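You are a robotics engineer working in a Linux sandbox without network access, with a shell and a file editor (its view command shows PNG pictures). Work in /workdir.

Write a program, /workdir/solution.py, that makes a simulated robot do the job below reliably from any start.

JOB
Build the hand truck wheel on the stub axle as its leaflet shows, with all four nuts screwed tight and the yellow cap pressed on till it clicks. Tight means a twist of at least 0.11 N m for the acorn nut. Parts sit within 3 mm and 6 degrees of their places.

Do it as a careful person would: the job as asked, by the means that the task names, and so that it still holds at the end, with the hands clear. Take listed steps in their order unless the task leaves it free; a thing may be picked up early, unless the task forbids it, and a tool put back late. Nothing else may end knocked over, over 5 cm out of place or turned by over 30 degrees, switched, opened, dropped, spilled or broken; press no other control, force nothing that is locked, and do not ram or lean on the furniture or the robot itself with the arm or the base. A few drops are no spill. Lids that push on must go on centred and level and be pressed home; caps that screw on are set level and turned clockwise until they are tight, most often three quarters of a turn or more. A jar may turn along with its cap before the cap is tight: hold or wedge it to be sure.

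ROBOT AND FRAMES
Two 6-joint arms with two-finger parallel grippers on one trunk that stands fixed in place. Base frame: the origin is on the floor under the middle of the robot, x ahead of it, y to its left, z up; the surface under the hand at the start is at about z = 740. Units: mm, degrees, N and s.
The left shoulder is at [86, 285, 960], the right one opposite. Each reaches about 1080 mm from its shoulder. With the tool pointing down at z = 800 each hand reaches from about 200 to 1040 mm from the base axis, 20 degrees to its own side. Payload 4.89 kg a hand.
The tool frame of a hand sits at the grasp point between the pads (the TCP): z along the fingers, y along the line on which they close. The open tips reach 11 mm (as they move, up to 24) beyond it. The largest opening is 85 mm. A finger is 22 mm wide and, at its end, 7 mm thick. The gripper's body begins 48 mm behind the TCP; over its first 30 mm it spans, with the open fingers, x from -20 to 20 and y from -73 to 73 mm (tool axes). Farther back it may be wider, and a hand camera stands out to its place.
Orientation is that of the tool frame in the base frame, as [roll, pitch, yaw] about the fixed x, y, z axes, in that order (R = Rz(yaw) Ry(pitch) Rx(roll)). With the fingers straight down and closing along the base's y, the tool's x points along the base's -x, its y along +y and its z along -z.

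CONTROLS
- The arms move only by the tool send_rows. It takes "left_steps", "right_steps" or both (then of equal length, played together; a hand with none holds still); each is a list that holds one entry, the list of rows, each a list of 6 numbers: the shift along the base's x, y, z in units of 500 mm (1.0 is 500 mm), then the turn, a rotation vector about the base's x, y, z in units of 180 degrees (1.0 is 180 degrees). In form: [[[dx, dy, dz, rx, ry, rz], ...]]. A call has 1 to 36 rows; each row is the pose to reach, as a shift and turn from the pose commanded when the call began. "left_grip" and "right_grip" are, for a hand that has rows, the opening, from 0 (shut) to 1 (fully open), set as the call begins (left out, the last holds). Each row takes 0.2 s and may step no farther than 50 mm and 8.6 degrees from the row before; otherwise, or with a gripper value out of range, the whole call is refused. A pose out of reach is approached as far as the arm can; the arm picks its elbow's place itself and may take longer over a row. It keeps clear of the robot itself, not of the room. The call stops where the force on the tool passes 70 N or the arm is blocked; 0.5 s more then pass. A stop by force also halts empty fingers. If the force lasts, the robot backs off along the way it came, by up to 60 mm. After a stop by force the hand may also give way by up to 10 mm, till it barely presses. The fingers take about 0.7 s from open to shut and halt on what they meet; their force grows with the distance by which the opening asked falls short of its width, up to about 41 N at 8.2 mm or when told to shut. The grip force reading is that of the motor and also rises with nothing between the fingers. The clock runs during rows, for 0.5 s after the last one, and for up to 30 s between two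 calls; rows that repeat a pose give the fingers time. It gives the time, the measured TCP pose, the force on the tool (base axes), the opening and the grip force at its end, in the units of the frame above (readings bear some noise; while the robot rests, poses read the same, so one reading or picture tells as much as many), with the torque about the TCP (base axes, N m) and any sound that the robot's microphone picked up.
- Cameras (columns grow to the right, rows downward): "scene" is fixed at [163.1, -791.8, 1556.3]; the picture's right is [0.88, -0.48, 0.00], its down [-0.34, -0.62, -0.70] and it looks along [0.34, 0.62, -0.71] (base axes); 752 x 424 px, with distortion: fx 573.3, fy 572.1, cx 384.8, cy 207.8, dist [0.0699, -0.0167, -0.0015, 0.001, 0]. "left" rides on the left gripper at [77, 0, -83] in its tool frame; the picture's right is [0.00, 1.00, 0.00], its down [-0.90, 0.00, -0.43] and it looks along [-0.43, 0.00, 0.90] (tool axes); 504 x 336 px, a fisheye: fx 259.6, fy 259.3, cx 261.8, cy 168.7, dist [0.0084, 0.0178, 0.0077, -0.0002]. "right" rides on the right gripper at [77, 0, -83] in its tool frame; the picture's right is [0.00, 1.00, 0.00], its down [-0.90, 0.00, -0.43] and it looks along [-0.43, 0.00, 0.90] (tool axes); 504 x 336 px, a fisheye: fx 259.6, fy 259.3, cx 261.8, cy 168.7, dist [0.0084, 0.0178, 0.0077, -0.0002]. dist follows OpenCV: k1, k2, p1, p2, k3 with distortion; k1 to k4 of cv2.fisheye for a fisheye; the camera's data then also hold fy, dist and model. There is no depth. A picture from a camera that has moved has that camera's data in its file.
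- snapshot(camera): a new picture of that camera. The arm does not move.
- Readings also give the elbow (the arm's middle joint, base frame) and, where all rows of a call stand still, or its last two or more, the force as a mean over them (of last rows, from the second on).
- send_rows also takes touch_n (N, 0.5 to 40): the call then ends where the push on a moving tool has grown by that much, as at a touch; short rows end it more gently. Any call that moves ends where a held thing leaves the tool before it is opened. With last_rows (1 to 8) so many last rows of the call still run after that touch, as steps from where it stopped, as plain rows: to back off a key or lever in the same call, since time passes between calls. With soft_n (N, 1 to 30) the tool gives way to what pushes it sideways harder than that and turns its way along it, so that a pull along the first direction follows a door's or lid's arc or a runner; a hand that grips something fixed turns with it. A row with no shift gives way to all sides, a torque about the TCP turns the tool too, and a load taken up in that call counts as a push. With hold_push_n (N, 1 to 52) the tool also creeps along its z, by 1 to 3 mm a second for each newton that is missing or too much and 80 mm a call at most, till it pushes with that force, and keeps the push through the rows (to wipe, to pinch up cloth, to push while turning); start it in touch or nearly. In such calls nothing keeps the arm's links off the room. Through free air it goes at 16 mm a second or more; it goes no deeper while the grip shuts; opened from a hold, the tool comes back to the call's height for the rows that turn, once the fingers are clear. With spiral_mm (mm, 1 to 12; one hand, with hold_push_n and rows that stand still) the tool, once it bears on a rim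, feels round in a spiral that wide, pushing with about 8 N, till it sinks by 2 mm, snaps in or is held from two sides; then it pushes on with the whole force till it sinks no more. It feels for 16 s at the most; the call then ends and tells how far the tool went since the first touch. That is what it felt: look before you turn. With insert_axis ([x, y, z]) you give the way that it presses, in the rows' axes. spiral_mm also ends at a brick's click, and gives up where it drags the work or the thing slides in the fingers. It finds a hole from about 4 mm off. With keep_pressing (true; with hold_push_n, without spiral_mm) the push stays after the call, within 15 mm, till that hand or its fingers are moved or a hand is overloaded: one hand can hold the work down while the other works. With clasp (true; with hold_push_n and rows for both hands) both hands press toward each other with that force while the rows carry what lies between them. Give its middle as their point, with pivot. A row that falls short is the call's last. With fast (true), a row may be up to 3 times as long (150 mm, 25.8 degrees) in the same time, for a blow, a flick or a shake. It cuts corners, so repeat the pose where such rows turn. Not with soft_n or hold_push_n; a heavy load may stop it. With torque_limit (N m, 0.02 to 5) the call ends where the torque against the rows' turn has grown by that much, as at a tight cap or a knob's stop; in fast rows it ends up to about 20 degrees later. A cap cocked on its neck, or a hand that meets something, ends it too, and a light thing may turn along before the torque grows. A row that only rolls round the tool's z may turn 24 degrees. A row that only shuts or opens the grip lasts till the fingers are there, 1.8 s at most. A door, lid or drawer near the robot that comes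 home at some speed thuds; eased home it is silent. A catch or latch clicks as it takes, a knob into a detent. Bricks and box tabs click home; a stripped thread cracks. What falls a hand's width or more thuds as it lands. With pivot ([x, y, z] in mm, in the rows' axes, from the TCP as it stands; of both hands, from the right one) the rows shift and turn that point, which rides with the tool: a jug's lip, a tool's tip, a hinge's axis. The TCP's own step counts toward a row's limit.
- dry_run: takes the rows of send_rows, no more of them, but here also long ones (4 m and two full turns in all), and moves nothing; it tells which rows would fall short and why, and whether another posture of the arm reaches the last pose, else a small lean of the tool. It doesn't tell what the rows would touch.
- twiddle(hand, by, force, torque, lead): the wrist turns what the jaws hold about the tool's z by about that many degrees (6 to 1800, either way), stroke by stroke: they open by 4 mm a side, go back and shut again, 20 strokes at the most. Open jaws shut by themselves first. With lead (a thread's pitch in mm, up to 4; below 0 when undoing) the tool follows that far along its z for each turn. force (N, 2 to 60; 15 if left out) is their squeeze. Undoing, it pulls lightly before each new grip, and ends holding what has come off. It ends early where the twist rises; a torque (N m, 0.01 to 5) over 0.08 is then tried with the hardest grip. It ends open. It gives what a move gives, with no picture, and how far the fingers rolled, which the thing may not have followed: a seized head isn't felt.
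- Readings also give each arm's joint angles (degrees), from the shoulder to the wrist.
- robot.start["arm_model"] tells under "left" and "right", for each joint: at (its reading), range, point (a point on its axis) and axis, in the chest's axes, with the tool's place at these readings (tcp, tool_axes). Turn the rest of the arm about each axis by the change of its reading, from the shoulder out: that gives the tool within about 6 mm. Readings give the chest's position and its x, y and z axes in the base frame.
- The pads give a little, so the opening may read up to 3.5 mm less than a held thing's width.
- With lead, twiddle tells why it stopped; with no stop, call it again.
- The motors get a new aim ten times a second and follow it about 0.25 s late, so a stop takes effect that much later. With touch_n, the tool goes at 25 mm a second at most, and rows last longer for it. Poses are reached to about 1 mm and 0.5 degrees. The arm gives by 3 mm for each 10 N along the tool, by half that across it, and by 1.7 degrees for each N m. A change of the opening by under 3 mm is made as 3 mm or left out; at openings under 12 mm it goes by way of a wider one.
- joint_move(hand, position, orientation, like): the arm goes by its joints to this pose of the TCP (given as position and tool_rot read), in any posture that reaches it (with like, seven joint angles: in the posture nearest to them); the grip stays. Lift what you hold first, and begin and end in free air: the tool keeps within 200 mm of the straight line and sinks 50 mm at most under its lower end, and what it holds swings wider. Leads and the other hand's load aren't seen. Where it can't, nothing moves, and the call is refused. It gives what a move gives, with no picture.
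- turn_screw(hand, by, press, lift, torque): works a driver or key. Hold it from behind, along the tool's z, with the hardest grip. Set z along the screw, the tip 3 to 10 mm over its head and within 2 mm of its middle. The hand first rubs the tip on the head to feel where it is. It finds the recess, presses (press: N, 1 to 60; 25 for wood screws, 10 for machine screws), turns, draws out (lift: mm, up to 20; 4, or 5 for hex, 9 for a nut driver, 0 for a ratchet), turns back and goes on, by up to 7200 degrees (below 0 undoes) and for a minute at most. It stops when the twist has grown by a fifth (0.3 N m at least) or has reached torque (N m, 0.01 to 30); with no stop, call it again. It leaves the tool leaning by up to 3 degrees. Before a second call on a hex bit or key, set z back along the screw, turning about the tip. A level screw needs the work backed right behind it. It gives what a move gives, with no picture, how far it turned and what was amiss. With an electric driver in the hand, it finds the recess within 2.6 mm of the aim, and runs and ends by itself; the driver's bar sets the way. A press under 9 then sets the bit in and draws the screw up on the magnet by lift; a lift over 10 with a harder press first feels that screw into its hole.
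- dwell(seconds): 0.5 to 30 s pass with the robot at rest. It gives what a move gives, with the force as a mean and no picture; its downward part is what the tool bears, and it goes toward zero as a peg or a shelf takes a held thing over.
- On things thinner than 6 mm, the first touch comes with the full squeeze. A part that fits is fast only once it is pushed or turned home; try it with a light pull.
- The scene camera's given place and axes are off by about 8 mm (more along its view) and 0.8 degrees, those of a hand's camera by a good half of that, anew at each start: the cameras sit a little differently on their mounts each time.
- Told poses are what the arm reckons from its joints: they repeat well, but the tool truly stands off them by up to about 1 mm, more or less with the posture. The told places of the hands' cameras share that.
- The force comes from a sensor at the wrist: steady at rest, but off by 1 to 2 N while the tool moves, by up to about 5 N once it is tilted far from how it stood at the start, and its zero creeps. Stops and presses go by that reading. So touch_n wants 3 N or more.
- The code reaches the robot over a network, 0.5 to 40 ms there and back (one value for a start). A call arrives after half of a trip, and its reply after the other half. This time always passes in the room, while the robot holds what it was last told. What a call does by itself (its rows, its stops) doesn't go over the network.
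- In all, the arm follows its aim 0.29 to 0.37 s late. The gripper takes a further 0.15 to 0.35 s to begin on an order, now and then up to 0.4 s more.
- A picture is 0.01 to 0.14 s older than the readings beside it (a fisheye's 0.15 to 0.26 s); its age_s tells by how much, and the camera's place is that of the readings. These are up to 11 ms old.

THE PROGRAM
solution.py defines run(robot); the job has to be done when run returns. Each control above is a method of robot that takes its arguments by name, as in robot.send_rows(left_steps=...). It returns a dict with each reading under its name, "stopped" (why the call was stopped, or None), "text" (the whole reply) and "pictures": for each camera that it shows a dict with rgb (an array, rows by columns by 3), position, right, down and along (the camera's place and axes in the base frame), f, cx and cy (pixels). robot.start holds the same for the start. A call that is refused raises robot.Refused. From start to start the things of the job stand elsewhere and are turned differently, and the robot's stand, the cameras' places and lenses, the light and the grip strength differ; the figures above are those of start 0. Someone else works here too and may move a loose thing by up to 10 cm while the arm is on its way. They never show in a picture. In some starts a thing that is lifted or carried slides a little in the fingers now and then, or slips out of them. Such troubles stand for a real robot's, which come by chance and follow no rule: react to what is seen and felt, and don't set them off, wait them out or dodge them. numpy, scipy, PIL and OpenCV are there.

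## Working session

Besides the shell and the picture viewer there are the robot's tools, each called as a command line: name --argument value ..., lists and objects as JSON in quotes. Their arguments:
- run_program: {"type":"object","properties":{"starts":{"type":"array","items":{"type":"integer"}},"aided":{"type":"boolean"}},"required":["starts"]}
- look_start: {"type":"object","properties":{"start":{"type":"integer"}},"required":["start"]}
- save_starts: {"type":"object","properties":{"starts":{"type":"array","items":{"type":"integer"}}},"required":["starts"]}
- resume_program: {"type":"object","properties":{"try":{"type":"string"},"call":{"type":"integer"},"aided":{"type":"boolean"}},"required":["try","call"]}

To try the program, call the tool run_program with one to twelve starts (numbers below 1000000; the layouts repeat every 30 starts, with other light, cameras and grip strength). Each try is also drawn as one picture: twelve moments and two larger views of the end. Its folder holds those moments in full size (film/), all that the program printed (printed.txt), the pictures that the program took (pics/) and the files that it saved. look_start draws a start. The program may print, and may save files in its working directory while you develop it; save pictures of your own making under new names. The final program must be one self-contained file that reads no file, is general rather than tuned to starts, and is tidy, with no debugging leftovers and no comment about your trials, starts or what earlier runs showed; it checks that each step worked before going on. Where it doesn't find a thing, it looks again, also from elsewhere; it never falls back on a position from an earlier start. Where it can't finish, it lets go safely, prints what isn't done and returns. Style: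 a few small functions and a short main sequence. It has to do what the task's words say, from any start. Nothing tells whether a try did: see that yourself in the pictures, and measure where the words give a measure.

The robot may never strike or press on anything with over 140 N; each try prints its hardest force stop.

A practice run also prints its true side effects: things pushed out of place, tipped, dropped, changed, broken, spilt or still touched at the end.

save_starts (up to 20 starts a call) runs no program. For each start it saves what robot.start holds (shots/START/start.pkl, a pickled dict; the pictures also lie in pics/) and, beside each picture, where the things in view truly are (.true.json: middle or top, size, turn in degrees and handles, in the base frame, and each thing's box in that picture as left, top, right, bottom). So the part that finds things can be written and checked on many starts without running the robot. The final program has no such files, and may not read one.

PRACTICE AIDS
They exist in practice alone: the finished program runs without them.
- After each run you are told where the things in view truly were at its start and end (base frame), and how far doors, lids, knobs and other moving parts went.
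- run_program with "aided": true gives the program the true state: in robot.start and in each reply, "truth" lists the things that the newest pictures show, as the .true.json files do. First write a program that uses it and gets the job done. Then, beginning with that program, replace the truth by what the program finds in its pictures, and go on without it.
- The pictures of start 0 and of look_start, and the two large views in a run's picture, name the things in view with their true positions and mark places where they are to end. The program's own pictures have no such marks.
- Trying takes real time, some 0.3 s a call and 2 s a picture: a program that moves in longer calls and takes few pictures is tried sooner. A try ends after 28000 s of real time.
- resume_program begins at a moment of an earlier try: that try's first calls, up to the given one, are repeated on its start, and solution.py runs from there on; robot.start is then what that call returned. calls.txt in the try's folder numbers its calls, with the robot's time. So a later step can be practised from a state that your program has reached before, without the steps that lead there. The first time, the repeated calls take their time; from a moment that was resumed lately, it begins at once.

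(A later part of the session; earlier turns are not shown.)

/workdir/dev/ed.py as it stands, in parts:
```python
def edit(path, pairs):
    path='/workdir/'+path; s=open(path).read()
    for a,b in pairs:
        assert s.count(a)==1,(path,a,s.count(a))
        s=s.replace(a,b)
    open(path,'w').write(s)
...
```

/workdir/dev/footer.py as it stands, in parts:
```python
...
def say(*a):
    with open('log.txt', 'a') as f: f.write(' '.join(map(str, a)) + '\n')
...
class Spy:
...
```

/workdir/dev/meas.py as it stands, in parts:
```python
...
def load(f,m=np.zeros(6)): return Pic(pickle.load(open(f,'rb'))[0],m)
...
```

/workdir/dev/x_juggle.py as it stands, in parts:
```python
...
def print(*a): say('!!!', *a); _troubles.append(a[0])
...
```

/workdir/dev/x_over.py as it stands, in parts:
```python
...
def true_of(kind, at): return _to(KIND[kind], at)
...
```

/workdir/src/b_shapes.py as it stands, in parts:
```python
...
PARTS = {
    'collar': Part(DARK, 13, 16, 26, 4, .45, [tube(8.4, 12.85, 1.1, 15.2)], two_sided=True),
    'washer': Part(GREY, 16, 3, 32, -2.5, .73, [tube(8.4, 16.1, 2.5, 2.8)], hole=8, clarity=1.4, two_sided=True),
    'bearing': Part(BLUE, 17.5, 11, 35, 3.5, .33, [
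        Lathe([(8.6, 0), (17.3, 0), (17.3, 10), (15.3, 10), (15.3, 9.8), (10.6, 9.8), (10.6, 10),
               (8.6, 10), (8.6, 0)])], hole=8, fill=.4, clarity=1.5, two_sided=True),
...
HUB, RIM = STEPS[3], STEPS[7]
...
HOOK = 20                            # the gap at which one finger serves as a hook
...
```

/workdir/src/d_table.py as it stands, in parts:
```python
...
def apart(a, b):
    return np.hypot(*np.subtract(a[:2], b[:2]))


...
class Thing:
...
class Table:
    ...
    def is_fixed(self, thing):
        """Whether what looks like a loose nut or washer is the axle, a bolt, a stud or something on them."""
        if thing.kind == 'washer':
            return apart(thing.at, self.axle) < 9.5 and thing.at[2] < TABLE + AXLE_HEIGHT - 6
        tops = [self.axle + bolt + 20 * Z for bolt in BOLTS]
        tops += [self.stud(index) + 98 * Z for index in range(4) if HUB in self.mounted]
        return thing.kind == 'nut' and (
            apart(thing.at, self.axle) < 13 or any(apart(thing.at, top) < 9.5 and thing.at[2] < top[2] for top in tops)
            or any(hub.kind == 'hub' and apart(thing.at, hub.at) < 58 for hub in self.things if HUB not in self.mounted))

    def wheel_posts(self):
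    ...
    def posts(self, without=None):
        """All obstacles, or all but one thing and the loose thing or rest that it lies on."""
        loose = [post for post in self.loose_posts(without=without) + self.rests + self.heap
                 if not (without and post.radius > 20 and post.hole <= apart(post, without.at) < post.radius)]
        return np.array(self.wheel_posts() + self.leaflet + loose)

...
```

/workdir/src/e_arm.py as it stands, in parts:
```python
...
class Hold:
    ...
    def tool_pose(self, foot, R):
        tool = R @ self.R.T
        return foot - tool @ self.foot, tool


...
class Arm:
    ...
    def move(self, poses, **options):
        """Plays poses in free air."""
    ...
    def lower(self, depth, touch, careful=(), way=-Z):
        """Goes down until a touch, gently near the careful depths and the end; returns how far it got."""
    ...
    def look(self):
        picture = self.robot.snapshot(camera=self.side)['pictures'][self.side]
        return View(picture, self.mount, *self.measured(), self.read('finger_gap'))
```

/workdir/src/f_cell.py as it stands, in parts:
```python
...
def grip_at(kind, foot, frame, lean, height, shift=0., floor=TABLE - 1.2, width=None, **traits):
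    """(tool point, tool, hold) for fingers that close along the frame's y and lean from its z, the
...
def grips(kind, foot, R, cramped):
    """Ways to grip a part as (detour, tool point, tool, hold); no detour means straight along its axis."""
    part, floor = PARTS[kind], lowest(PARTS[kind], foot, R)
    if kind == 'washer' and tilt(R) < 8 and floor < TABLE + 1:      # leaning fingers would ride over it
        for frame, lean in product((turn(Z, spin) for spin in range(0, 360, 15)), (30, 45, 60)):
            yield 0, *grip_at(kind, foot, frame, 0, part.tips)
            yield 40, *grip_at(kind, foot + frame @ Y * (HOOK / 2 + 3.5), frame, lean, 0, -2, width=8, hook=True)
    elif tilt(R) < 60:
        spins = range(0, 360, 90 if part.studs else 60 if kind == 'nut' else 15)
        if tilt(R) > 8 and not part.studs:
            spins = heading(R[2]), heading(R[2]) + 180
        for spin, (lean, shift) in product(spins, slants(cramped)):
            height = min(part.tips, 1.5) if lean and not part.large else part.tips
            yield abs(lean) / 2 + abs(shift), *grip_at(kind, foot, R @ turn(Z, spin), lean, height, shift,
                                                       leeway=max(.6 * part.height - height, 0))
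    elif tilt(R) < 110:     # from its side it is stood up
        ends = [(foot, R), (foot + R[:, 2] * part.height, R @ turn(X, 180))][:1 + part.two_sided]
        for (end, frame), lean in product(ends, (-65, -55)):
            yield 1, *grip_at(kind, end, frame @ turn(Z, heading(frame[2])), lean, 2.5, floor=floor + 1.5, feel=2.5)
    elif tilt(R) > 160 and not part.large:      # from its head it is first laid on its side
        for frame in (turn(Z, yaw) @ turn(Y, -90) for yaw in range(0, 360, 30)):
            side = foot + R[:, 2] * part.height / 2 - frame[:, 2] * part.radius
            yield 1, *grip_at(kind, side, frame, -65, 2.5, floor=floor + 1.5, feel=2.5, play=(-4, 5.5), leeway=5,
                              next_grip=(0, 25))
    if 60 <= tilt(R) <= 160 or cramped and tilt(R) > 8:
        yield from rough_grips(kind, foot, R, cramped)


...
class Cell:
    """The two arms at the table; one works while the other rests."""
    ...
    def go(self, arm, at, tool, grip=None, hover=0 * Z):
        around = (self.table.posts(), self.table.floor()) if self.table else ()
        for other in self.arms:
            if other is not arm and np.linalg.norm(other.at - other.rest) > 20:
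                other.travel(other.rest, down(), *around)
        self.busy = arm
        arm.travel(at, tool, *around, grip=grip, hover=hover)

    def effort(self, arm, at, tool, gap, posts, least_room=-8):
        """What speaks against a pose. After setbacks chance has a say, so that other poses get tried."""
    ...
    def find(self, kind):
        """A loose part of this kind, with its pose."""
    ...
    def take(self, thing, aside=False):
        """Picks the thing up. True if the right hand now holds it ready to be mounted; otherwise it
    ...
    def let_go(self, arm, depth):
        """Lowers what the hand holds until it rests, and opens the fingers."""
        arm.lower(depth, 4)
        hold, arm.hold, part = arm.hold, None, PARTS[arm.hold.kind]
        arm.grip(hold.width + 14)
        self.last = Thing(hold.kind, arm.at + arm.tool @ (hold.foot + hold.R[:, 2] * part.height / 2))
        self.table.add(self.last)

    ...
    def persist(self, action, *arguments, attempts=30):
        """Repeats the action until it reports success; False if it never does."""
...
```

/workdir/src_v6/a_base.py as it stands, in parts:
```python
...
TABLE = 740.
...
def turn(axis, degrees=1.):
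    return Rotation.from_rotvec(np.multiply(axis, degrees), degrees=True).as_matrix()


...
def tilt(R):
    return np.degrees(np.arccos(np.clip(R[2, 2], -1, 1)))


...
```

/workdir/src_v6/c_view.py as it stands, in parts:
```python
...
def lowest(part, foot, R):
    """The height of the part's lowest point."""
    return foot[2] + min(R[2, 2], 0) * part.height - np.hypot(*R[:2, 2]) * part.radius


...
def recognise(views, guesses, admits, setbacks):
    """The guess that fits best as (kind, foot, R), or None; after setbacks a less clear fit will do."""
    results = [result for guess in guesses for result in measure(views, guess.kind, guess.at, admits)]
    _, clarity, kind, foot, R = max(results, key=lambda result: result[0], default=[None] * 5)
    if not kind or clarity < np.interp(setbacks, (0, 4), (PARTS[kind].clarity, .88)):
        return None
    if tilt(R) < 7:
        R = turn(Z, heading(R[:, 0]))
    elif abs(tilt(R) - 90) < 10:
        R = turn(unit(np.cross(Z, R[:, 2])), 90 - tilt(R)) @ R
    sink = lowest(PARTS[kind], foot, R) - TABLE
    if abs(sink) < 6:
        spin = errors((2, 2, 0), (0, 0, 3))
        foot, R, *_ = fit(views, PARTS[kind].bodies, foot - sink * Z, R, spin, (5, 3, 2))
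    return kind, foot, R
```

```bash
cd /workdir && cat src/g_job.py
```

```text
# ---------------------------------------------------------------- building the wheel

def make_room(cell):
    """Moves off one small part that the wheel would hide; True once none is left."""
    cell.look_for_lost()
    for thing in sorted(cell.hopeful(), key=lambda thing: -thing.strength):
        if thing.kind in ('nut', 'washer', 'cap') and 50 < apart(thing.at, cell.table.axle) < WHEEL_ROOM:
            if (found := cell.examine(thing, thing.kind)) and found.kind != 'sleeve':
                cell.take(found, aside=True)
            return False
    return True


def check_seat(view, hold, at, tool):
    """Corrects the hold by a picture, for the part may have slid or tipped in the fingers."""
    part, results = PARTS[hold.kind], []
    doubt = errors((.4, .3, 1.5), (1.5 if part.wall else .5, 2, 3 * part.studs), tool)
    for slide in range(0, min(int(part.height - part.tips), 13), 4):
        foot, R, _, sharpness = fit([view], part.bodies, at + tool @ (hold.foot + slide * Z), tool @ hold.R, doubt)
        results.append((sharpness - slide / 80, foot, R))
    _, foot, R = max(results, key=lambda result: result[0])
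    hold.foot, hold.R = (foot - at) @ tool, tool.T @ R


def aim(cell, step):
    """Holds the part over its site, checks in a picture how it sits in the fingers and lines it up."""
    arm, table, hold = cell.right, cell.table, cell.right.hold

    def pose(quarter):
        over = np.array([*table.site(step)[:2], TABLE + AXLE_HEIGHT + 15])
        return hold.tool_pose(over, turn(Z, table.wheel_yaw + quarter))

    quarter = min(QUARTERS, key=lambda q: cell.effort(arm, *pose(q), hold.width, table.posts()))
    cell.go(arm, *pose(quarter))
    view = arm.look()
    check_seat(view, hold, *arm.measured())
    if step.stud is not None and not table.find_wheel(view):
        raise Trouble('the studs do not show clearly')
    arm.move([pose(quarter)])


def foot_height(arm):
    at, tool = arm.measured()
    return (at + tool @ arm.hold.foot)[2] - TABLE


def slip_on(arm, step):
    """Lowers the held part onto the axle or stud as far as it or the fingers go."""
    def sink():
        arm.lower(foot_height(arm) - goal + (4 if step.drive else 1.5), 7, [foot_height(arm) - step.entry])

    def stuck():
        return foot_height(arm) > (goal + step.entry) / 2

    goal = max(step.seat + step.drive, step.ledge - arm.hold.foot[2] + tip_reach(arm.hold.width))
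    over, arm.heard = arm.at - (foot_height(arm) - step.entry) * Z, ''
    sink()
    if step.kind == 'tire':     # held by one side, it would cock in a spiral
        for shift in arc(0, 0, 1.6, 1.6, range(0, 600, 100)):
            if stuck():
                arm.move([(over + [*shift, 0], arm.tool)])
                sink()
    elif stuck():
        arm.play([(arm.at, arm.tool)], hold_push_n=10, spiral_mm=4)
    if stuck() or step.kind == 'nut' and foot_height(arm) < goal - 3:
        raise Trouble(f'the {step.kind} does not go on')


def press_home(arm):
    arm.lower(9, 19)
    if 'snap' not in arm.heard and 'click' not in arm.heard:
        raise Trouble('the cap did not click')


def tighten(arm, idle):
    """Nudges the nut on until the twist over idle is ample or forces the fingers apart, then eases off.
    True if the nut is tight."""
    twists, most, gap = [], 0., arm.read('finger_gap')
    for nudge in range(14):
        arm.spin(2.5)
        twists.append(arm.read('wrist_torque')[2] - idle)
        most, forced = max(most, sum(twists[-3:]) / 3), arm.read('finger_gap') > gap + 1
        if most > AMPLE or forced or nudge > 2 and most < .04 or arm.roll(arm.at, arm.tool) > arm.ROLL + 3:
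            break
    for _ in range(4):
        if arm.read('wrist_torque')[2] - idle > .06:
            arm.spin(-2.5)
    return most > (TIGHT if forced else AMPLE)


def screw_down(arm, table, step):
    """Turns the nut in the fingers clockwise, stroke by stroke, until it is down and tight."""
    at, thread = table.site(step) + (11.5 + tip_reach(13)) * Z, step.drive / PITCH * 360
    idle = []
    while table.turned < 2 * thread:
        arm.grip(21)
        arm.move([(at, arm.tool)])
        arm.spin(-60 * ((arm.roll(arm.at, arm.tool) + arm.ROLL) // 60))
        idle.append(arm.read('wrist_torque')[2])
        start = arm.roll(arm.at, arm.tool)
        if abs(arm.grip(0) - PARTS['nut'].width) > 3:
            raise Trouble('the nut is not between the fingers')
        stroke = 60 * ((arm.ROLL - start) // 60)
        quick = np.clip(thread - 300 - table.turned, 0, stroke)
        free = ((not quick or arm.spin(quick, torque_limit=.08))
                and (quick == stroke or arm.spin(stroke - quick, 6, torque_limit=.06)))
        tight = not free and tighten(arm, np.mean(idle[-5:]))
        table.turned += arm.roll(arm.at, arm.tool) - start
        if tight and table.turned < thread - 300:
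            raise Trouble('the nut binds before it is down')
        if tight:
            return
    raise Trouble('the nut does not get tight')


def look_down(cell, step):
    arm, table, part = cell.right, cell.table, PARTS[step.kind]
    height = max(TABLE + step.seat + part.height + 45 + .7 * part.radius, TABLE + AXLE_HEIGHT + 30)
    at, tools = np.array([*table.site(step)[:2], height]), [down(table.wheel_yaw + yaw) for yaw in QUARTERS]
    cell.go(arm, at, min(tools, key=lambda tool: cell.effort(arm, at, tool, 85, table.posts())), 85)
    return arm.look()


def height_over_seat(cell, step, colour):
    """Looks how high the part is on its site; infinite if it is not there or shows less of its colour."""
    view, table, part = look_down(cell, step), cell.table, PARTS[step.kind]
    if HUB in table.mounted:
        table.find_wheel(view, step.stud)
    site, doubt = table.site(step), errors((.7, .7, 2 + step.drive / 3), (1.5, 1.5, 4 * part.studs))
    foot, R, _, sharpness = fit([view], part.bodies, site, turn(Z, table.wheel_yaw), doubt)
    there = sharpness > .9 and view.colour_share(part, foot, R) >= colour and apart(foot, site) < 4 and tilt(R) < 7
    return foot[2] - site[2] if there else np.inf


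def lower_to_site(cell, step, height, opening, touch):
    """Lowers the finger tips to a height over the part's seat; False if they meet something before."""
    arm, table = cell.right, cell.table
    poses = [grip_at(step.kind, table.site(step), turn(Z, table.wheel_yaw + yaw), 0, height)[:2] for yaw in QUARTERS]
    cell.go(arm, *min(poses, key=lambda pose: abs(arm.roll(*pose))), opening, hover=25 * Z)
    return arm.lower(25, touch) > 21


def is_on(cell, step, colour=0.):
    """Whether the part is on its site. One that hangs just over its seat is pushed down first."""
    part, height = PARTS[step.kind], height_over_seat(cell, step, colour)
    if 3.5 < height < 15 and not step.drive and not part.wall:
        lower_to_site(cell, step, part.height - 8, max(part.width - 10, 20), 10)
        height = height_over_seat(cell, step, colour)
    return -6 < height < 6 + step.drive


def grip_on_site(cell, step):
    """Grips a part that is on its site but not driven home; False if the fingers miss it."""
    arm, part = cell.right, PARTS[step.kind]
    if lower_to_site(cell, step, step.drive + part.tips, part.width + 12, 6) and abs(arm.grip(0) - part.width) < 2.5:
        return True
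    arm.grip(part.width + 12)
    return False


def has_fallen_on(cell, step):
    """Whether a part that was lost is on its site; if it has yet to be driven home, it is gripped there."""
    if step.drive:
        return is_on(cell, step, PARTS[step.kind].shows) and grip_on_site(cell, step)
    return cell.last and apart(cell.last.at, cell.table.site(step)) < 25 and is_on(cell, step, PARTS[step.kind].shows)


def mount(cell, step):
    """One attempt at a step; True if the part is on."""
    arm, table = cell.right, cell.table
    if not (cell.setbacks and has_fallen_on(cell, step)):
        if not cell.take(cell.find(step.kind)):
            return False
        table.turned = 0.
        aim(cell, step)
        slip_on(arm, step)
    arm.hold, cell.last, cell.lost = None, Thing(step.kind, table.site(step)), True
    try:
        if step.kind == 'cap':
            press_home(arm)
        elif step.kind == 'nut':
            screw_down(arm, table, step)
    finally:
        arm.grip(PARTS[step.kind].width + 9)
    if not step.drive and not is_on(cell, step):
        raise Trouble(f'the {step.kind} is not in its place')
    table.mounted.append(step)
    cell.last, cell.lost, table.turned, table.heap = None, False, 0., []
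    return True


def straighten(cell):
    """Turns the wheel by its rim towards the way that it stands in the leaflet; True once it does."""
    if not cell.table.find_wheel(look_down(cell, RIM)):
        raise Trouble('the wheel does not show clearly')
    off = (cell.table.wheel_yaw + 45) % 90 - 45
    if abs(off) > 2 and grip_on_site(cell, RIM):
        cell.right.spin(off, 4, torque_limit=.3)
        cell.right.grip(PARTS['rim'].width + 9)
        cell.table.wheel_yaw -= off
    return abs(off) <= 2


def withdraw(cell):
    for arm in cell.arms:
        cell.persist(lambda: cell.go(arm, arm.rest, down()) or True, attempts=2)


def run(robot):
    cell, steps = Cell(robot), list(STEPS)
    if cell.persist(cell.survey, attempts=3):
        while steps:
            if steps[0].kind in ('hub', 'tire'):
                cell.persist(make_room, cell)
            if not cell.persist(mount, cell, steps[0]):
                break
            steps.pop(0)
    if not steps:
        cell.persist(straighten, cell, attempts=4)
    withdraw(cell)
    print('Not done: ' + ', '.join(step.kind for step in steps) if steps else 'The wheel is built.')
```

```bash
cd /workdir && cat dev/ed.py dev/build.py dev/footer.py dev/x_wash.py dev/x_drop.py dev/lg.sh; awk 'length>120{print FILENAME": "FNR}' src/*.py; ls runs | tail -20
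```

```text
def edit(path, pairs):
    path='/workdir/'+path; s=open(path).read()
    for a,b in pairs:
        assert s.count(a)==1,(path,a,s.count(a))
        s=s.replace(a,b)
    open(path,'w').write(s)
def between(path,a,b,new):
    path='/workdir/'+path; s=open(path).read(); assert s.count(a)==1,(a,s.count(a)); i=s.index(a); j=s.index(b,i+1) if b else len(s)
    open(path,'w').write(s[:i]+new+s[j:])
# build.py [final] [resume RUN CALL] [stop N] [extra FILE]
import sys,glob,pickle,base64
a=sys.argv[1:]
s=''.join(open(f).read() for f in sorted(glob.glob('/workdir/src/[a-y]_*.py')))
if 'final' not in a:
    f=open('/workdir/dev/footer.py').read()
    if 'resume' in a:
        i=a.index('resume'); st=pickle.load(open(a[i+1]+'/states.pkl','rb'))[int(a[i+2])]
        f=f.replace('RESUME = None','RESUME = '+repr(base64.b64encode(pickle.dumps(st))))
    if 'stop' in a: f=f.replace('STOP = 99','STOP = '+a[a.index('stop')+1])
    if 'extra' in a: f+=open(a[a.index('extra')+1]).read()
    s+=f
open('/workdir/solution.py','w').write(s); compile(s,'s','exec'); print(len(s.split('\n')),'lines')


# ================================================================ dev only
import pickle, time, sys, traceback, base64
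np.set_printoptions(suppress=True, precision=2, linewidth=250)
RESUME = None
KIND = {'plate': 'rim', **{k: k for k in PARTS}}
def say(*a):
    with open('log.txt', 'a') as f: f.write(' '.join(map(str, a)) + '\n')
def print(*a): say('!!!', *a); sys.stdout.write(f'[{Spy.t:.0f}] ' + ' '.join(map(str, a)) + '\n')
class Spy:
    t, n, truth, looks, states = 0, 0, None, [], {}
    def __init__(s, robot): s.robot, s.start, s.Refused = robot, robot.start, robot.Refused
    def send_rows(s, **k):
        r = s.robot.send_rows(**k); Spy.n += 1; Spy.t = r['t']; side = 'right' if 'right_steps' in k else 'left'
        g = lambda n: np.array(r[f'{side}_{n}'])
        who = [f.name for f in traceback.extract_stack()[-5:-1] if f.name not in ('play', 'move', 'wrapped')]
        o = {a.replace(side + '_', ''): (round(b * 85) if 'grip' in a else b) for a, b in k.items() if 'steps' not in a and b is not False}
        extra = [l for l in r['text'].split('\n') if 'reach' in l or 'spiral' in l or 'felt' in l or ('hold_push_n' in k and ':' not in l)]
        say(f"  {Spy.n} t{r['t']:.0f} {side[0]} {'.'.join(who[-2:])} {len(k[side + '_steps'][0])} {o or ''} p{g('position')} F{g('contact_force')} Tz{g('wrist_torque')[2]} gap{g('finger_gap')} q{np.delete(g('joint angles'), 2).round().astype(int).tolist()}",
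            (r['stopped'] or '')[:75], r.get('heard') or '', extra or '')
        if 'spiral_mm' in k: say('   SPIRAL', r['text'].split('\n')[-3:])
        return r
    def dry_run(s, **k):
        r = s.robot.dry_run(**k); Spy.n += 1
        if 'every row is in reach' not in r['text']: say(f'  {Spy.n} DRY', r['text'][:260].replace('\n', ' '))
        return r
    def snapshot(s, **k):
        r = s.robot.snapshot(**k); Spy.n += 1; Spy.truth = r.get('truth'); return r
def true_of(kind, at):
    ts = [t for t in Spy.truth or [] if KIND.get(t['name'].split()[-1]) == kind]
    return min(ts, key=lambda t: np.linalg.norm(t['centre'] - at)) if ts else None
def versus(kind, foot, R):
    c = foot + R[:, 2] * PARTS[kind].height / 2; t = true_of(kind, c)
    return f"{kind} c{c} tilt {tilt(R):.1f} yaw {heading(R[:, 0]):.1f} dir {heading(-R[:, 2]):.0f}" + (f" | err {c - t['centre']} true tilt {t['tilt']} yaw {t['yaw']}" if t else '')
_look = Arm.look
def look(arm):
    v = _look(arm); who = [f.name for f in traceback.extract_stack()[-4:-1]]
    v.n = Spy.n; Spy.looks.append(dict(n=Spy.n, who=who, side=arm.side, pose=arm.measured(), gap=arm.read('finger_gap'), mount=arm.mount.copy(), truth=Spy.truth,
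                                       picture={k: x for k, x in v.picture.items() if k != 'rgb'}))
    pickle.dump(Spy.looks, open('looks.pkl', 'wb')); return v
Arm.look = look
_fit = fit
def fit(views, bodies, foot, R, *a):
    r = _fit(views, bodies, foot, R, *a); who = sys._getframe(1).f_code.co_name
    if who == 'check_seat': return r
    if who == 'match' and len(a[-1]) == 3 and a[-1][0] == 6: pass
    elif who != 'measure':
        kind = next((k for k, p in PARTS.items() if p.bodies is bodies), None)
        say(f' FIT {who} #{views[-1].n} moved {r[0] - foot} turned {turn_between(R, r[1])} len {r[2]:.0f} sharp {r[3]:.2f}', versus(kind, *r[:2]) if kind else (r[0], round(heading(r[1][:, 0]), 1), views[0].mount if bodies is STAND else (t := true_of('hub', r[0])) and (t['centre'], t['yaw'] % 90)))
    return r
fit.__name__ = 'fit'
_cs = check_seat
def check_seat(view, hold, at, tool):
    f0, R0 = at + tool @ hold.foot, tool @ hold.R; _cs(view, hold, at, tool); f, R = at + tool @ hold.foot, tool @ hold.R
    say(f' FIT aim #{view.n} moved {f - f0} turned {turn_between(R0, R)} len 0 sharp 0', versus(hold.kind, f, R))
_tighten = tighten
def tighten(*a):
    r = _tighten(*a); say(f' TWIST {r:.3f} idle {a[1]:.3f}'); return r
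_fw = Table.find_wheel
def find_wheel(tb, view, *a):
    r = _fw(tb, view, *a); t = true_of('hub', tb.wheel); say(f' WHEEL #{view.n} {r} {tb.wheel} yaw {tb.wheel_yaw:.1f}', t and (t['centre'], (t['yaw'] + 45) % 90 - 45)); return r
Table.find_wheel = find_wheel
_measure = measure
def measure(views, kind, *a):
    rs = list(_measure(views, kind, *a)); r = max(rs, key=lambda r: r[0], default=None)
    if r: say(f' MEASURE #{views[-1].n} merit {r[0]:.1f} clarity {r[1]:.2f}', versus(*r[2:]))
    return rs
_examine = Cell.examine
def examine(cell, thing, kind):
    say(f'EXAMINE {thing.kind} {thing.at} {thing.strength:.2f} for {kind}'); return _examine(cell, thing, kind)
Cell.examine = examine
_take = Cell.take
def take(cell, thing, aside=False):
    say(f'TAKE {thing.kind} {thing.at} aside={aside}'); return _take(cell, thing, aside)
Cell.take = take
_screw = screw_down
def screw_down(*a):
    _screw(*a); say('SCREWED', a[1].turned)
_persist = Cell.persist
def persist(cell, action, *a, **k):
    tb = cell.table
    if tb:
        say(f'==== {action.__name__} {a[1:]} call {Spy.n} t{Spy.t:.0f}', ' '.join(f'{t.kind}{t.at[:2].round()}{t.strength:.2f}' for t in tb.things))
        Spy.states[Spy.n] = dict(axle=tb.axle, wheel=tb.wheel, wheel_yaw=tb.wheel_yaw, leaflet=[*map(tuple, tb.leaflet)], rests=[*map(tuple, tb.rests)], done=len(tb.mounted),
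            things=[(t.kind, t.at, t.strength) for t in tb.things], arms=[(x.mount.copy(), x.at, x.tool) for x in cell.arms], busy=cell.busy.side, n=Spy.n)
        pickle.dump(Spy.states, open('states.pkl', 'wb'))
    if RESUME and action.__name__ == 'survey':
        s = pickle.loads(base64.b64decode(RESUME)); tb = cell.table = Table(s['axle']); Spy.n = s['n']
        tb.wheel, tb.wheel_yaw, tb.leaflet, tb.rests, tb.mounted = s['wheel'], s['wheel_yaw'], [Post(*p) for p in s['leaflet']], [Post(*p) for p in s['rests']], STEPS[:s['done']]
        tb.things = [Thing(*t) for t in s['things']]; cell.busy = getattr(cell, s['busy'])
        for x, (m, at, tool) in zip(cell.arms, s['arms']): x.mount[:], x.at, x.tool = m, at, tool
        return True
    if action.__name__ == 'mount' and a[1] in tb.mounted: return True
    if action.__name__ == 'make_room' and RESUME and len(tb.mounted) > 6: return True
    if action.__name__ == 'mount' and STEPS.index(a[1]) >= STOP: return False
    return _persist(cell, action, *a, **k)
Cell.persist = persist
STOP = 99
_run = run
def run(robot):
    try: _run(Spy(robot))
    except Exception: say(traceback.format_exc()); print('CRASH', traceback.format_exc().split('\n')[-2][:200])


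# dev only: leaned grips on a flat washer
def _run(robot):
    cell = Cell(robot); cell.persist(cell.survey, attempts=3); tb = cell.table; arm = cell.right
    cell.persist(lambda: cell.take(cell.find('washer')), attempts=3)
    spot = next(s for s in tb.free_spots(PARTS['hub'], np.array([650., -300, 740])))
    at, tool = arm.hold.tool_pose(spot, np.eye(3)); cell.go(arm, at, tool, hover=14 * Z); cell.let_go(arm, 16)
    for lean, deeper, ask, shift in product((15, 30, 45), (0, 2), (32, 31, 30), (-2,)):
      try:
        cell.go(arm, np.array([*spot[:2], 830.]), down(), 85); v = arm.look()
        t = true_of('washer', spot); c = np.array(t['centre'], float)
        foot, R, *_ = fit([v], PARTS['washer'].bodies, np.array([*c[:2], TABLE]), np.eye(3), errors((1, 1, 0)), (5, 3, 2))
        spot = foot
        at, tool, hold = grip_at('washer', foot, np.eye(3), lean, -2.5, shift)
        cell.go(arm, at, tool, 38, 25 * Z)
        got = arm.lower(25 + deeper, 6 + 3 * deeper); before = arm.read('position') - foot
        gap = arm.grip(ask); F = arm.read('contact_force'); after = arm.read('position') - foot; gf = arm.read('grip_force')
        arm.play([(arm.at + 15 * Z, arm.tool)]); gap3 = arm.read('finger_gap'); arm.look(); z = true_of('washer', spot)
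        arm.lower(13, 4); arm.grip(46)
        say('TRIAL', lean, deeper, ask, shift, 'before', before, 'after', after, F, gap, gf, gap3, 'z', z and (z['centre'][2], z['tilt']))
      except Trouble as e: say('TRIAL', e)


# dev only: lets go of a carried part on the way
_rng, _move, _dropped = None, Arm.move, {}
RATE = .4
def move(arm, poses, **o):
    global _rng
    if _rng is None: _rng = np.random.default_rng(int(abs(arm.robot.start['pictures']['scene']['rgb'].sum())) + Spy.n)
    caller = sys._getframe(1).f_code.co_name
    if not (arm.hold and caller == 'travel' and len(poses) > 4 and _dropped.get(arm.hold.kind, 0) < (4 if arm.hold.kind == 'nut' else 1) and _rng.random() < RATE):
        return _move(arm, poses, **o)
    k = int(_rng.integers(2, len(poses))); kind = arm.hold.kind; _dropped[kind] = _dropped.get(kind, 0) + 1
    _move(arm, poses[:k], **o)
    hold, arm.hold = arm.hold, None
    _move(arm, poses[k:k + 3], **{**o, 'grip': hold.width + 12})
    lost = Thing(kind, arm.at + arm.tool @ hold.foot)
    arm.robot.robot.dwell(seconds=1); Spy.n += 1
    r = arm.robot.robot.snapshot(camera='scene'); Spy.n += 1; Spy.looks.append(dict(n=Spy.n, who=['scene'], side='scene'))
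    say('DROP', kind, lost.at, [(t['centre'], t['tilt']) for t in r['truth'] if KIND.get(t['name'].split()[-1]) == kind])
    raise Dropped(f'DROP {kind} at {lost.at.round()}', lost)
Arm.move = move
#!/bin/bash
# lg.sh RUN FROM_T TO_T
awk -v a=$2 -v b=$3 '{ if (match($0,/^  [0-9]+ t[0-9]+/)) { split($0,f," "); t=substr(f[2],2)+0 } if (t>=a && t<=b) print }' runs/$1/log.txt | sed 's/stopped in row/row/; s/(right hand): //; s/the force on the tool changed by as much as/TOUCH/; s/the torque grew by the amount asked.*/TORQUE/; s/np.float64//g; s/array//g' | grep -v SPIRAL | cut -c1-${4:-190}
src/d_table.py: 116
030_start62
031_start60
032_start61
032_start82
033_start62
033_start63
033_start67
033_start72
034_start63
034_start64
034_start69
034_start73
034_start77
034_start81
034_start84
034_start87
035_start60
035_start84
036_start69
036_start84
```

```bash
cd /workdir && cat > /tmp/e.py <<'EOF'
import sys; sys.path.insert(0,'/workdir/dev')
from ed import *
edit('src/d_table.py',[("""        return thing.kind == 'nut' and (
            apart(thing.at, self.axle) < 13 or any(apart(thing.at, top) < 9.5 and thing.at[2] < top[2] for top in tops)
            or any(hub.kind == 'hub' and apart(thing.at, hub.at) < 58 for hub in self.things if HUB not in self.mounted))
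""","""        hubs = [hub.at for hub in self.things if hub.kind == 'hub' and HUB not in self.mounted]
        return thing.kind == 'nut' and (
            apart(thing.at, self.axle) < 13 or any(apart(thing.at, hub) < 58 for hub in hubs)
            or any(apart(thing.at, top) < 9.5 and thing.at[2] < top[2] for top in tops))
""")])
edit('src/c_view.py',[("""    sink = lowest(PARTS[kind], foot, R) - TABLE
    if abs(sink) < 6:
""","""    sink = lowest(PARTS[kind], foot, R) - TABLE
    if abs(sink) < 6 and (tilt(R) < 7 or not PARTS[kind].large):
""")])
edit('src/f_cell.py',[("""        for frame, lean in product((turn(Z, spin) for spin in range(0, 360, 15)), (30, 45, 60)):
            yield 0, *grip_at(kind, foot, frame, 0, part.tips)
            yield 40, *grip_at(kind, foot + frame @ Y * (HOOK / 2 + 3.5), frame, lean, 0, -2, width=8, hook=True)
""","""        for frame in (turn(Z, spin) for spin in range(0, 360, 15)):
            yield 0, *grip_at(kind, foot, frame, 0, part.tips)
            for lean in (30, 45, 60):
                yield 40, *grip_at(kind, foot + frame @ Y * (HOOK / 2 + 3.5), frame, lean, 0, -2, width=8, hook=True)
"""),
("""            yield abs(lean) / 2 + abs(shift), *grip_at(kind, foot, R @ turn(Z, spin), lean, height, shift,
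                                                       leeway=max(.6 * part.height - height, 0))
""","""            yield abs(lean) / 2 + abs(shift), *grip_at(
                kind, foot, R @ turn(Z, spin), lean, height, shift, leeway=max(.6 * part.height - height, 0),
                play=(-8 if kind == 'tire' else -4, 2.5))
""")])
EOF
python3 /tmp/e.py; awk 'length>120{print FILENAME": "FNR}' src/*.py; cat dev/x_wheel.py; grep '====' runs/034_start84/log.txt | cut -c1-120
```

```text
# dev only: lets go of a carried small part over the wheel
_rng, _move, _dropped, _cell = None, Arm.move, {}, []
_init = Cell.__init__
def init(cell, robot): _init(cell, robot); _cell.append(cell)
Cell.__init__ = init
LIMIT = dict(nut=4, washer=1, cap=1, sleeve=1, bearing=1)
def move(arm, poses, **o):
    global _rng
    if _rng is None: _rng = np.random.default_rng(int(abs(arm.robot.start['pictures']['scene']['rgb'].sum())) + Spy.n)
    tb = _cell[0].table
    who = [f.name for f in traceback.extract_stack()]
    if not (arm.hold and who[-2] == 'travel' and 'aim' in who and HUB in tb.mounted and len(poses) > 4
            and _dropped.get(arm.hold.kind, 0) < LIMIT.get(arm.hold.kind, 0) and _rng.random() < .6):
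        return _move(arm, poses, **o)
    near = [i for i, (p, R) in enumerate(poses[:-2]) if i > 1 and apart(p, tb.axle) < (105 if RIM in tb.mounted else 70)]
    if not near: return _move(arm, poses, **o)
    k = max(int(_rng.choice(near)) - 1, 1); kind = arm.hold.kind; _dropped[kind] = _dropped.get(kind, 0) + 1
    _move(arm, poses[:k], **o)
    hold, arm.hold = arm.hold, None
    _move(arm, poses[k:k + 3], **{**o, 'grip': hold.width + 12})
    lost = Thing(kind, arm.at + arm.tool @ hold.foot)
    arm.robot.robot.dwell(seconds=1); Spy.n += 1
    r = arm.robot.robot.snapshot(camera='scene'); Spy.n += 1; Spy.looks.append(dict(n=Spy.n, who=['scene'], side='scene'))
    say('DROP', kind, lost.at - tb.axle, [(np.round(t['centre'] - tb.axle).tolist(), t['tilt']) for t in r.get('truth') or [] if KIND.get(t['name'].split()[-1]) == kind])
    raise Dropped(f'DROP {kind}', lost)
Arm.move = move
==== mount (Step(kind='collar', seat=14, entry=98, ledge=29, drive=0.0, stud=None),) call 62 t61 rim[ 472. -645.]0.93 hu
==== mount (Step(kind='washer', seat=30, entry=98, ledge=0.0, drive=0.0, stud=None),) call 86 t96 rim[ 472. -645.]0.93 h
==== mount (Step(kind='bearing', seat=33, entry=98, ledge=0.0, drive=0.0, stud=None),) call 204 t261 rim[ 472. -645.]0.9
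==== make_room () call 223 t288 rim[ 472. -645.]0.93 hub[ 522. -443.]0.93 tire[576.   7.]0.92 nut[490. 219.]0.91 nut[378
==== mount (Step(kind='hub', seat=33, entry=44, ledge=0.0, drive=0.0, stud=None),) call 258 t336 cap[ 654. -474.]1.00 ri
==== mount (Step(kind='sleeve', seat=44, entry=98, ledge=79, drive=0.0, stud=None),) call 296 t390 cap[ 654. -474.]1.00 
==== mount (Step(kind='bearing', seat=68, entry=98, ledge=79, drive=0.0, stud=None),) call 316 t424 cap[ 654. -474.]1.00
==== make_room () call 335 t449 cap[ 654. -474.]1.00 rim[ 472. -645.]0.93 tire[576.   7.]0.92 nut[490. 219.]0.91 nut[378
==== mount (Step(kind='tire', seat=29, entry=66, ledge=68, drive=0.0, stud=None),) call 335 t449 cap[ 654. -474.]1.00 ri
==== mount (Step(kind='rim', seat=67, entry=85, ledge=0.0, drive=0.0, stud=None),) call 1464 t1967 collar[ 565. -123.]0.
==== mount (Step(kind='nut', seat=69.5, entry=85, ledge=0.0, drive=7.5, stud=0),) call 1504 t2022 collar[ 565. -123.]0.4
==== mount (Step(kind='nut', seat=69.5, entry=85, ledge=0.0, drive=7.5, stud=2),) call 1584 t2168 collar[ 565. -123.]0.4
==== mount (Step(kind='nut', seat=69.5, entry=85, ledge=0.0, drive=7.5, stud=1),) call 1723 t2407 nut[529. 251.]1.00 col
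==== mount (Step(kind='nut', seat=69.5, entry=85, ledge=0.0, drive=7.5, stud=3),) call 1871 t2648 collar[ 565. -123.]0.4
==== mount (Step(kind='washer', seat=79, entry=98, ledge=79, drive=0.0, stud=None),) call 1939 t2773 collar[ 565. -123.]
==== <lambda> () call 2830 t3926 washer[ 597. -107.]0.00 tire[ 212. -531.]0.19 collar[ 638. -227.]0.34 tire[204. 187.]0.
==== <lambda> () call 2832 t3930 washer[ 597. -107.]0.00 tire[ 212. -531.]0.19 collar[ 638. -227.]0.34 tire[204. 187.]0.
```

```bash
cd /workdir && grep -n 'DROP\|!!!' runs/034_start84/log.txt | awk -F: '$1>0' | tail -45 | cut -c1-170; python3 - <<'EOF'
import pickle
s=pickle.load(open('/workdir/runs/034_start84/states.pkl','rb'))
print(s[1939]['axle'], [(t[0],t[1].round()) for t in s[1939]['things']])
EOF
ls runs/034_start84 runs/034_start84/film; grep -n 'dwell' runs/034_start84/calls.txt | tail
```

```text
751:!!! no tire found
787:!!! no tire found
801:!!! the fingers missed the tire
846:!!! no tire found
870:!!! there is no room for the tire
879:!!! there is no room for the tire
888:!!! there is no room for the tire
925:DROP rim [ 527.64 -378.56  835.86] [([514.0, -446.0, 746.0], 0)]
926:!!! DROP rim at [ 528. -379.  836.]
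1047:DROP nut [537.19 160.63 816.42] [([490.0, 219.0, 747.0], 90), ([538.0, 172.0, 747.0], 90), ([377.0, 166.0, 747.0], 90), ([584.0, -166.0, 821.0], 0)]
1048:!!! DROP nut at [537. 161. 816.]
1186:DROP nut [485.59 221.9  808.26] [([489.0, 219.0, 747.0], 90), ([529.0, 251.0, 752.0], 0), ([542.0, -230.0, 821.0], 0), ([589.0, -169.0, 821.0], 0)]
1187:!!! DROP nut at [486. 222. 808.]
1212:!!! the nut slipped out of the fingers
1406:!!! the washer slipped out of the fingers
1453:!!! no washer found
1479:!!! the fingers missed the washer
1540:!!! no washer found
1559:!!! the fingers missed the washer
1574:!!! the fingers missed the washer
1588:!!! the fingers missed the washer
1601:!!! the fingers missed the washer
1616:!!! the fingers missed the washer
1650:!!! the fingers missed the washer
1672:!!! the fingers missed the washer
1738:!!! no washer found
1759:!!! the fingers missed the washer
1777:!!! the fingers missed the washer
1793:!!! the fingers missed the washer
1808:!!! the fingers missed the washer
1830:!!! the fingers missed the washer
1888:!!! no washer found
1910:!!! the fingers missed the washer
1925:!!! the fingers missed the washer
1938:!!! the fingers missed the washer
1953:!!! the fingers missed the washer
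1968:!!! the fingers missed the washer
2022:!!! no washer found
2047:!!! the fingers missed the washer
2062:!!! the fingers missed the washer
2080:!!! the fingers missed the washer
2095:!!! the fingers missed the washer
2109:!!! the fingers missed the washer
2150:!!! the fingers missed the washer
2155:!!! Not done: washer, cap
[ 564.30621257 -199.062449    740.        ] [('collar', array([ 565., -123.,  751.])), ('collar', array([ 561., -275.,  751.])), ('collar', array([ 586., -277.,  751.])), ('collar', array([ 505., -162.,  751.])), ('collar', array([ 495., -188.,  751.])), ('collar', array([ 622., -165.,  751.])), ('collar', array([ 586., -123.,  751.])), ('collar', array([ 538., -275.,  751.])), ('collar', array([ 506., -247.,  751.])), ('collar', array([ 634., -239.,  751.])), ('collar', array([ 668., -151.,  751.])), ('collar', array([ 625., -141.,  751.])), ('collar', array([568., -89., 751.])), ('collar', array([ 542., -103.,  751.])), ('collar', array([ 638., -183.,  751.])), ('collar', array([600., -81., 751.])), ('tire', array([ 212., -531.,  751.])), ('cap', array([ 658., -477.,  751.])), ('washer', array([ 720., -445.,  751.])), ('collar', array([ 680., -231.,  751.])), ('collar', array([ 764., -626.,  751.])), ('collar', array([ 784., -586.,  751.])), ('collar', array([ 794., -656.,  751.])), ('collar', array([834.,  23., 751.]))]
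runs/034_start84:
calls.txt
film
film.png
log.txt
looks.pkl
pics
printed.txt
solution.py
states.pkl

runs/034_start84/film:
00_0s.png
01_99s.png
02_195s.png
03_445s.png
04_721s.png
05_1105s.png
06_1511s.png
07_1987s.png
08_2426s.png
09_2837s.png
10_3311s.png
11_3931s.png
77:77 88.0 s dwell
99:99 114.2 s dwell
236:236 305.6 s dwell
349:349 470.5 s dwell
1477:1477 1987.0 s dwell
1598:1598 2187.6 s dwell
1737:1737 2427.1 s dwell
```

```bash
cd /workdir && cat > dev/x_hook.py <<'EOF'


# dev only: a flat washer under the tire's edge
def _run(robot):
    cell = Cell(robot); cell.persist(cell.survey, attempts=3); tb = cell.table; arm = cell.right
    cell.persist(lambda: cell.take(cell.find('washer')), attempts=6)
    for r, angle in ((100, -90), (85, -45), (70, 180), (105, 100), (92, -135)):
      try:
        frame = turn(Z, angle + 180); spot = tb.axle - frame @ X * 150
        at, tool = min((arm.hold.tool_pose(spot, turn(Z, yaw)) for yaw in range(0, 360, 30)), key=lambda p: cell.effort(arm, p[0] + 5 * Z, p[1], 46, tb.posts()))
        cell.go(arm, at, tool, hover=14 * Z); cell.let_go(arm, 16); tb.things.remove(cell.last)
        at, tool, hold = grip_at('washer', spot + frame @ Y * 13.5, frame, 60, 0, -2, width=8)
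        a = min(cell.arms, key=lambda a: cell.effort(a, at, tool, 20, tb.posts()))
        hover = -60 * tool[:, 2]
        cell.go(a, at, tool, 20, hover); a.lower(61, 6, way=tool[:, 2]); got = a.lower(153 - r, 12, way=frame @ X)
        a.move([(a.at + 5 * Z, tool)]); a.way_out = [(a.at - 90 * frame @ X, tool)]
        a.look(); t = true_of('washer', spot); say('PLACED', r, angle, got, t and (apart(t['centre'], tb.axle), t['tilt'], t['centre']))
        cell.last, cell.lost = Thing('washer', tb.axle - frame @ X * 110 + 100 * Z), True
        t0 = Spy.t
        ok = cell.persist(lambda: cell.take(cell.find('washer')), attempts=8)
        print('TRIAL', r, angle, t and round(apart(t['centre'], tb.axle)), ok, round(Spy.t - t0))
        if not ok: break
      except Trouble as e: print('TRIAL', r, e); break
EOF
for s in 91 92 93 94; do grep '====' runs/028_start$s/log.txt | grep "nut" | grep 'stud=0' | cut -c1-110; grep -c '!!!' runs/028_start$s/log.txt; done; python3 - <<'EOF'
import pickle
for s in (91,92,93,94):
    st=pickle.load(open(f'/workdir/runs/028_start{s}/states.pkl','rb'))
    k=[k for k,v in st.items() if v['done']==8][0]; print(s,k,st[k]['axle'], [(t[0],t[1][:2].round()) for t in st[k]['things'] if t[0] in ('nut','washer','cap')], st[k].keys())
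EOF
```

```text
==== mount (Step(kind='nut', seat=69.5, entry=85, ledge=0.0, drive=7.5, stud=0),) call 288 t401 nut[430.  49.]
2
==== mount (Step(kind='nut', seat=69.5, entry=85, ledge=0.0, drive=7.5, stud=0),) call 219 t277 nut[501.  94.]
1
==== mount (Step(kind='nut', seat=69.5, entry=85, ledge=0.0, drive=7.5, stud=0),) call 263 t354 nut[581. 299.]
7
==== mount (Step(kind='nut', seat=69.5, entry=85, ledge=0.0, drive=7.5, stud=0),) call 316 t402 nut[779. -75.]
4
91 288 [615.62486295 -50.81248313 740.        ] [('nut', array([430.,  49.])), ('nut', array([656., 149.])), ('washer', array([406., -26.])), ('nut', array([702., 283.])), ('nut', array([676., 229.])), ('nut', array([ 260., -201.])), ('nut', array([ 836., -119.])), ('nut', array([ 834., -235.])), ('cap', array([ 726., -199.]))] dict_keys(['axle', 'wheel', 'wheel_yaw', 'leaflet', 'rests', 'done', 'things', 'arms', 'busy', 'n'])
92 219 [ 713.12451402 -200.03302702  740.        ] [('nut', array([501.,  94.])), ('nut', array([733., 180.])), ('nut', array([867.,  84.])), ('nut', array([867., 224.])), ('nut', array([1069., -732.])), ('nut', array([753., 332.])), ('washer', array([ 881., -376.])), ('cap', array([1039., -514.])), ('nut', array([ 929., -386.]))] dict_keys(['axle', 'wheel', 'wheel_yaw', 'leaflet', 'rests', 'done', 'things', 'arms', 'busy', 'n'])
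93 263 [ 564.84443547 -149.14901     740.        ] [('nut', array([581., 299.])), ('nut', array([569., 343.])), ('nut', array([695., 139.])), ('nut', array([673., 267.])), ('nut', array([919., 381.])), ('nut', array([ 907., -683.])), ('nut', array([593., 349.])), ('washer', array([ 733., -329.])), ('nut', array([791.,  -1.])), ('cap', array([ 357., -176.]))] dict_keys(['axle', 'wheel', 'wheel_yaw', 'leaflet', 'rests', 'done', 'things', 'arms', 'busy', 'n'])
94 316 [ 614.57679036 -199.62165797  740.        ] [('nut', array([779., -75.])), ('nut', array([547., 136.])), ('nut', array([703., 122.])), ('nut', array([865., 114.])), ('cap', array([ 553., -398.])), ('washer', array([ 787., -445.]))] dict_keys(['axle', 'wheel', 'wheel_yaw', 'leaflet', 'rests', 'done', 'things', 'arms', 'busy', 'n'])
```

```bash
cd /workdir && python3 dev/build.py resume runs/028_start94 316 extra dev/x_hook.py
```

```text
1636 lines
```

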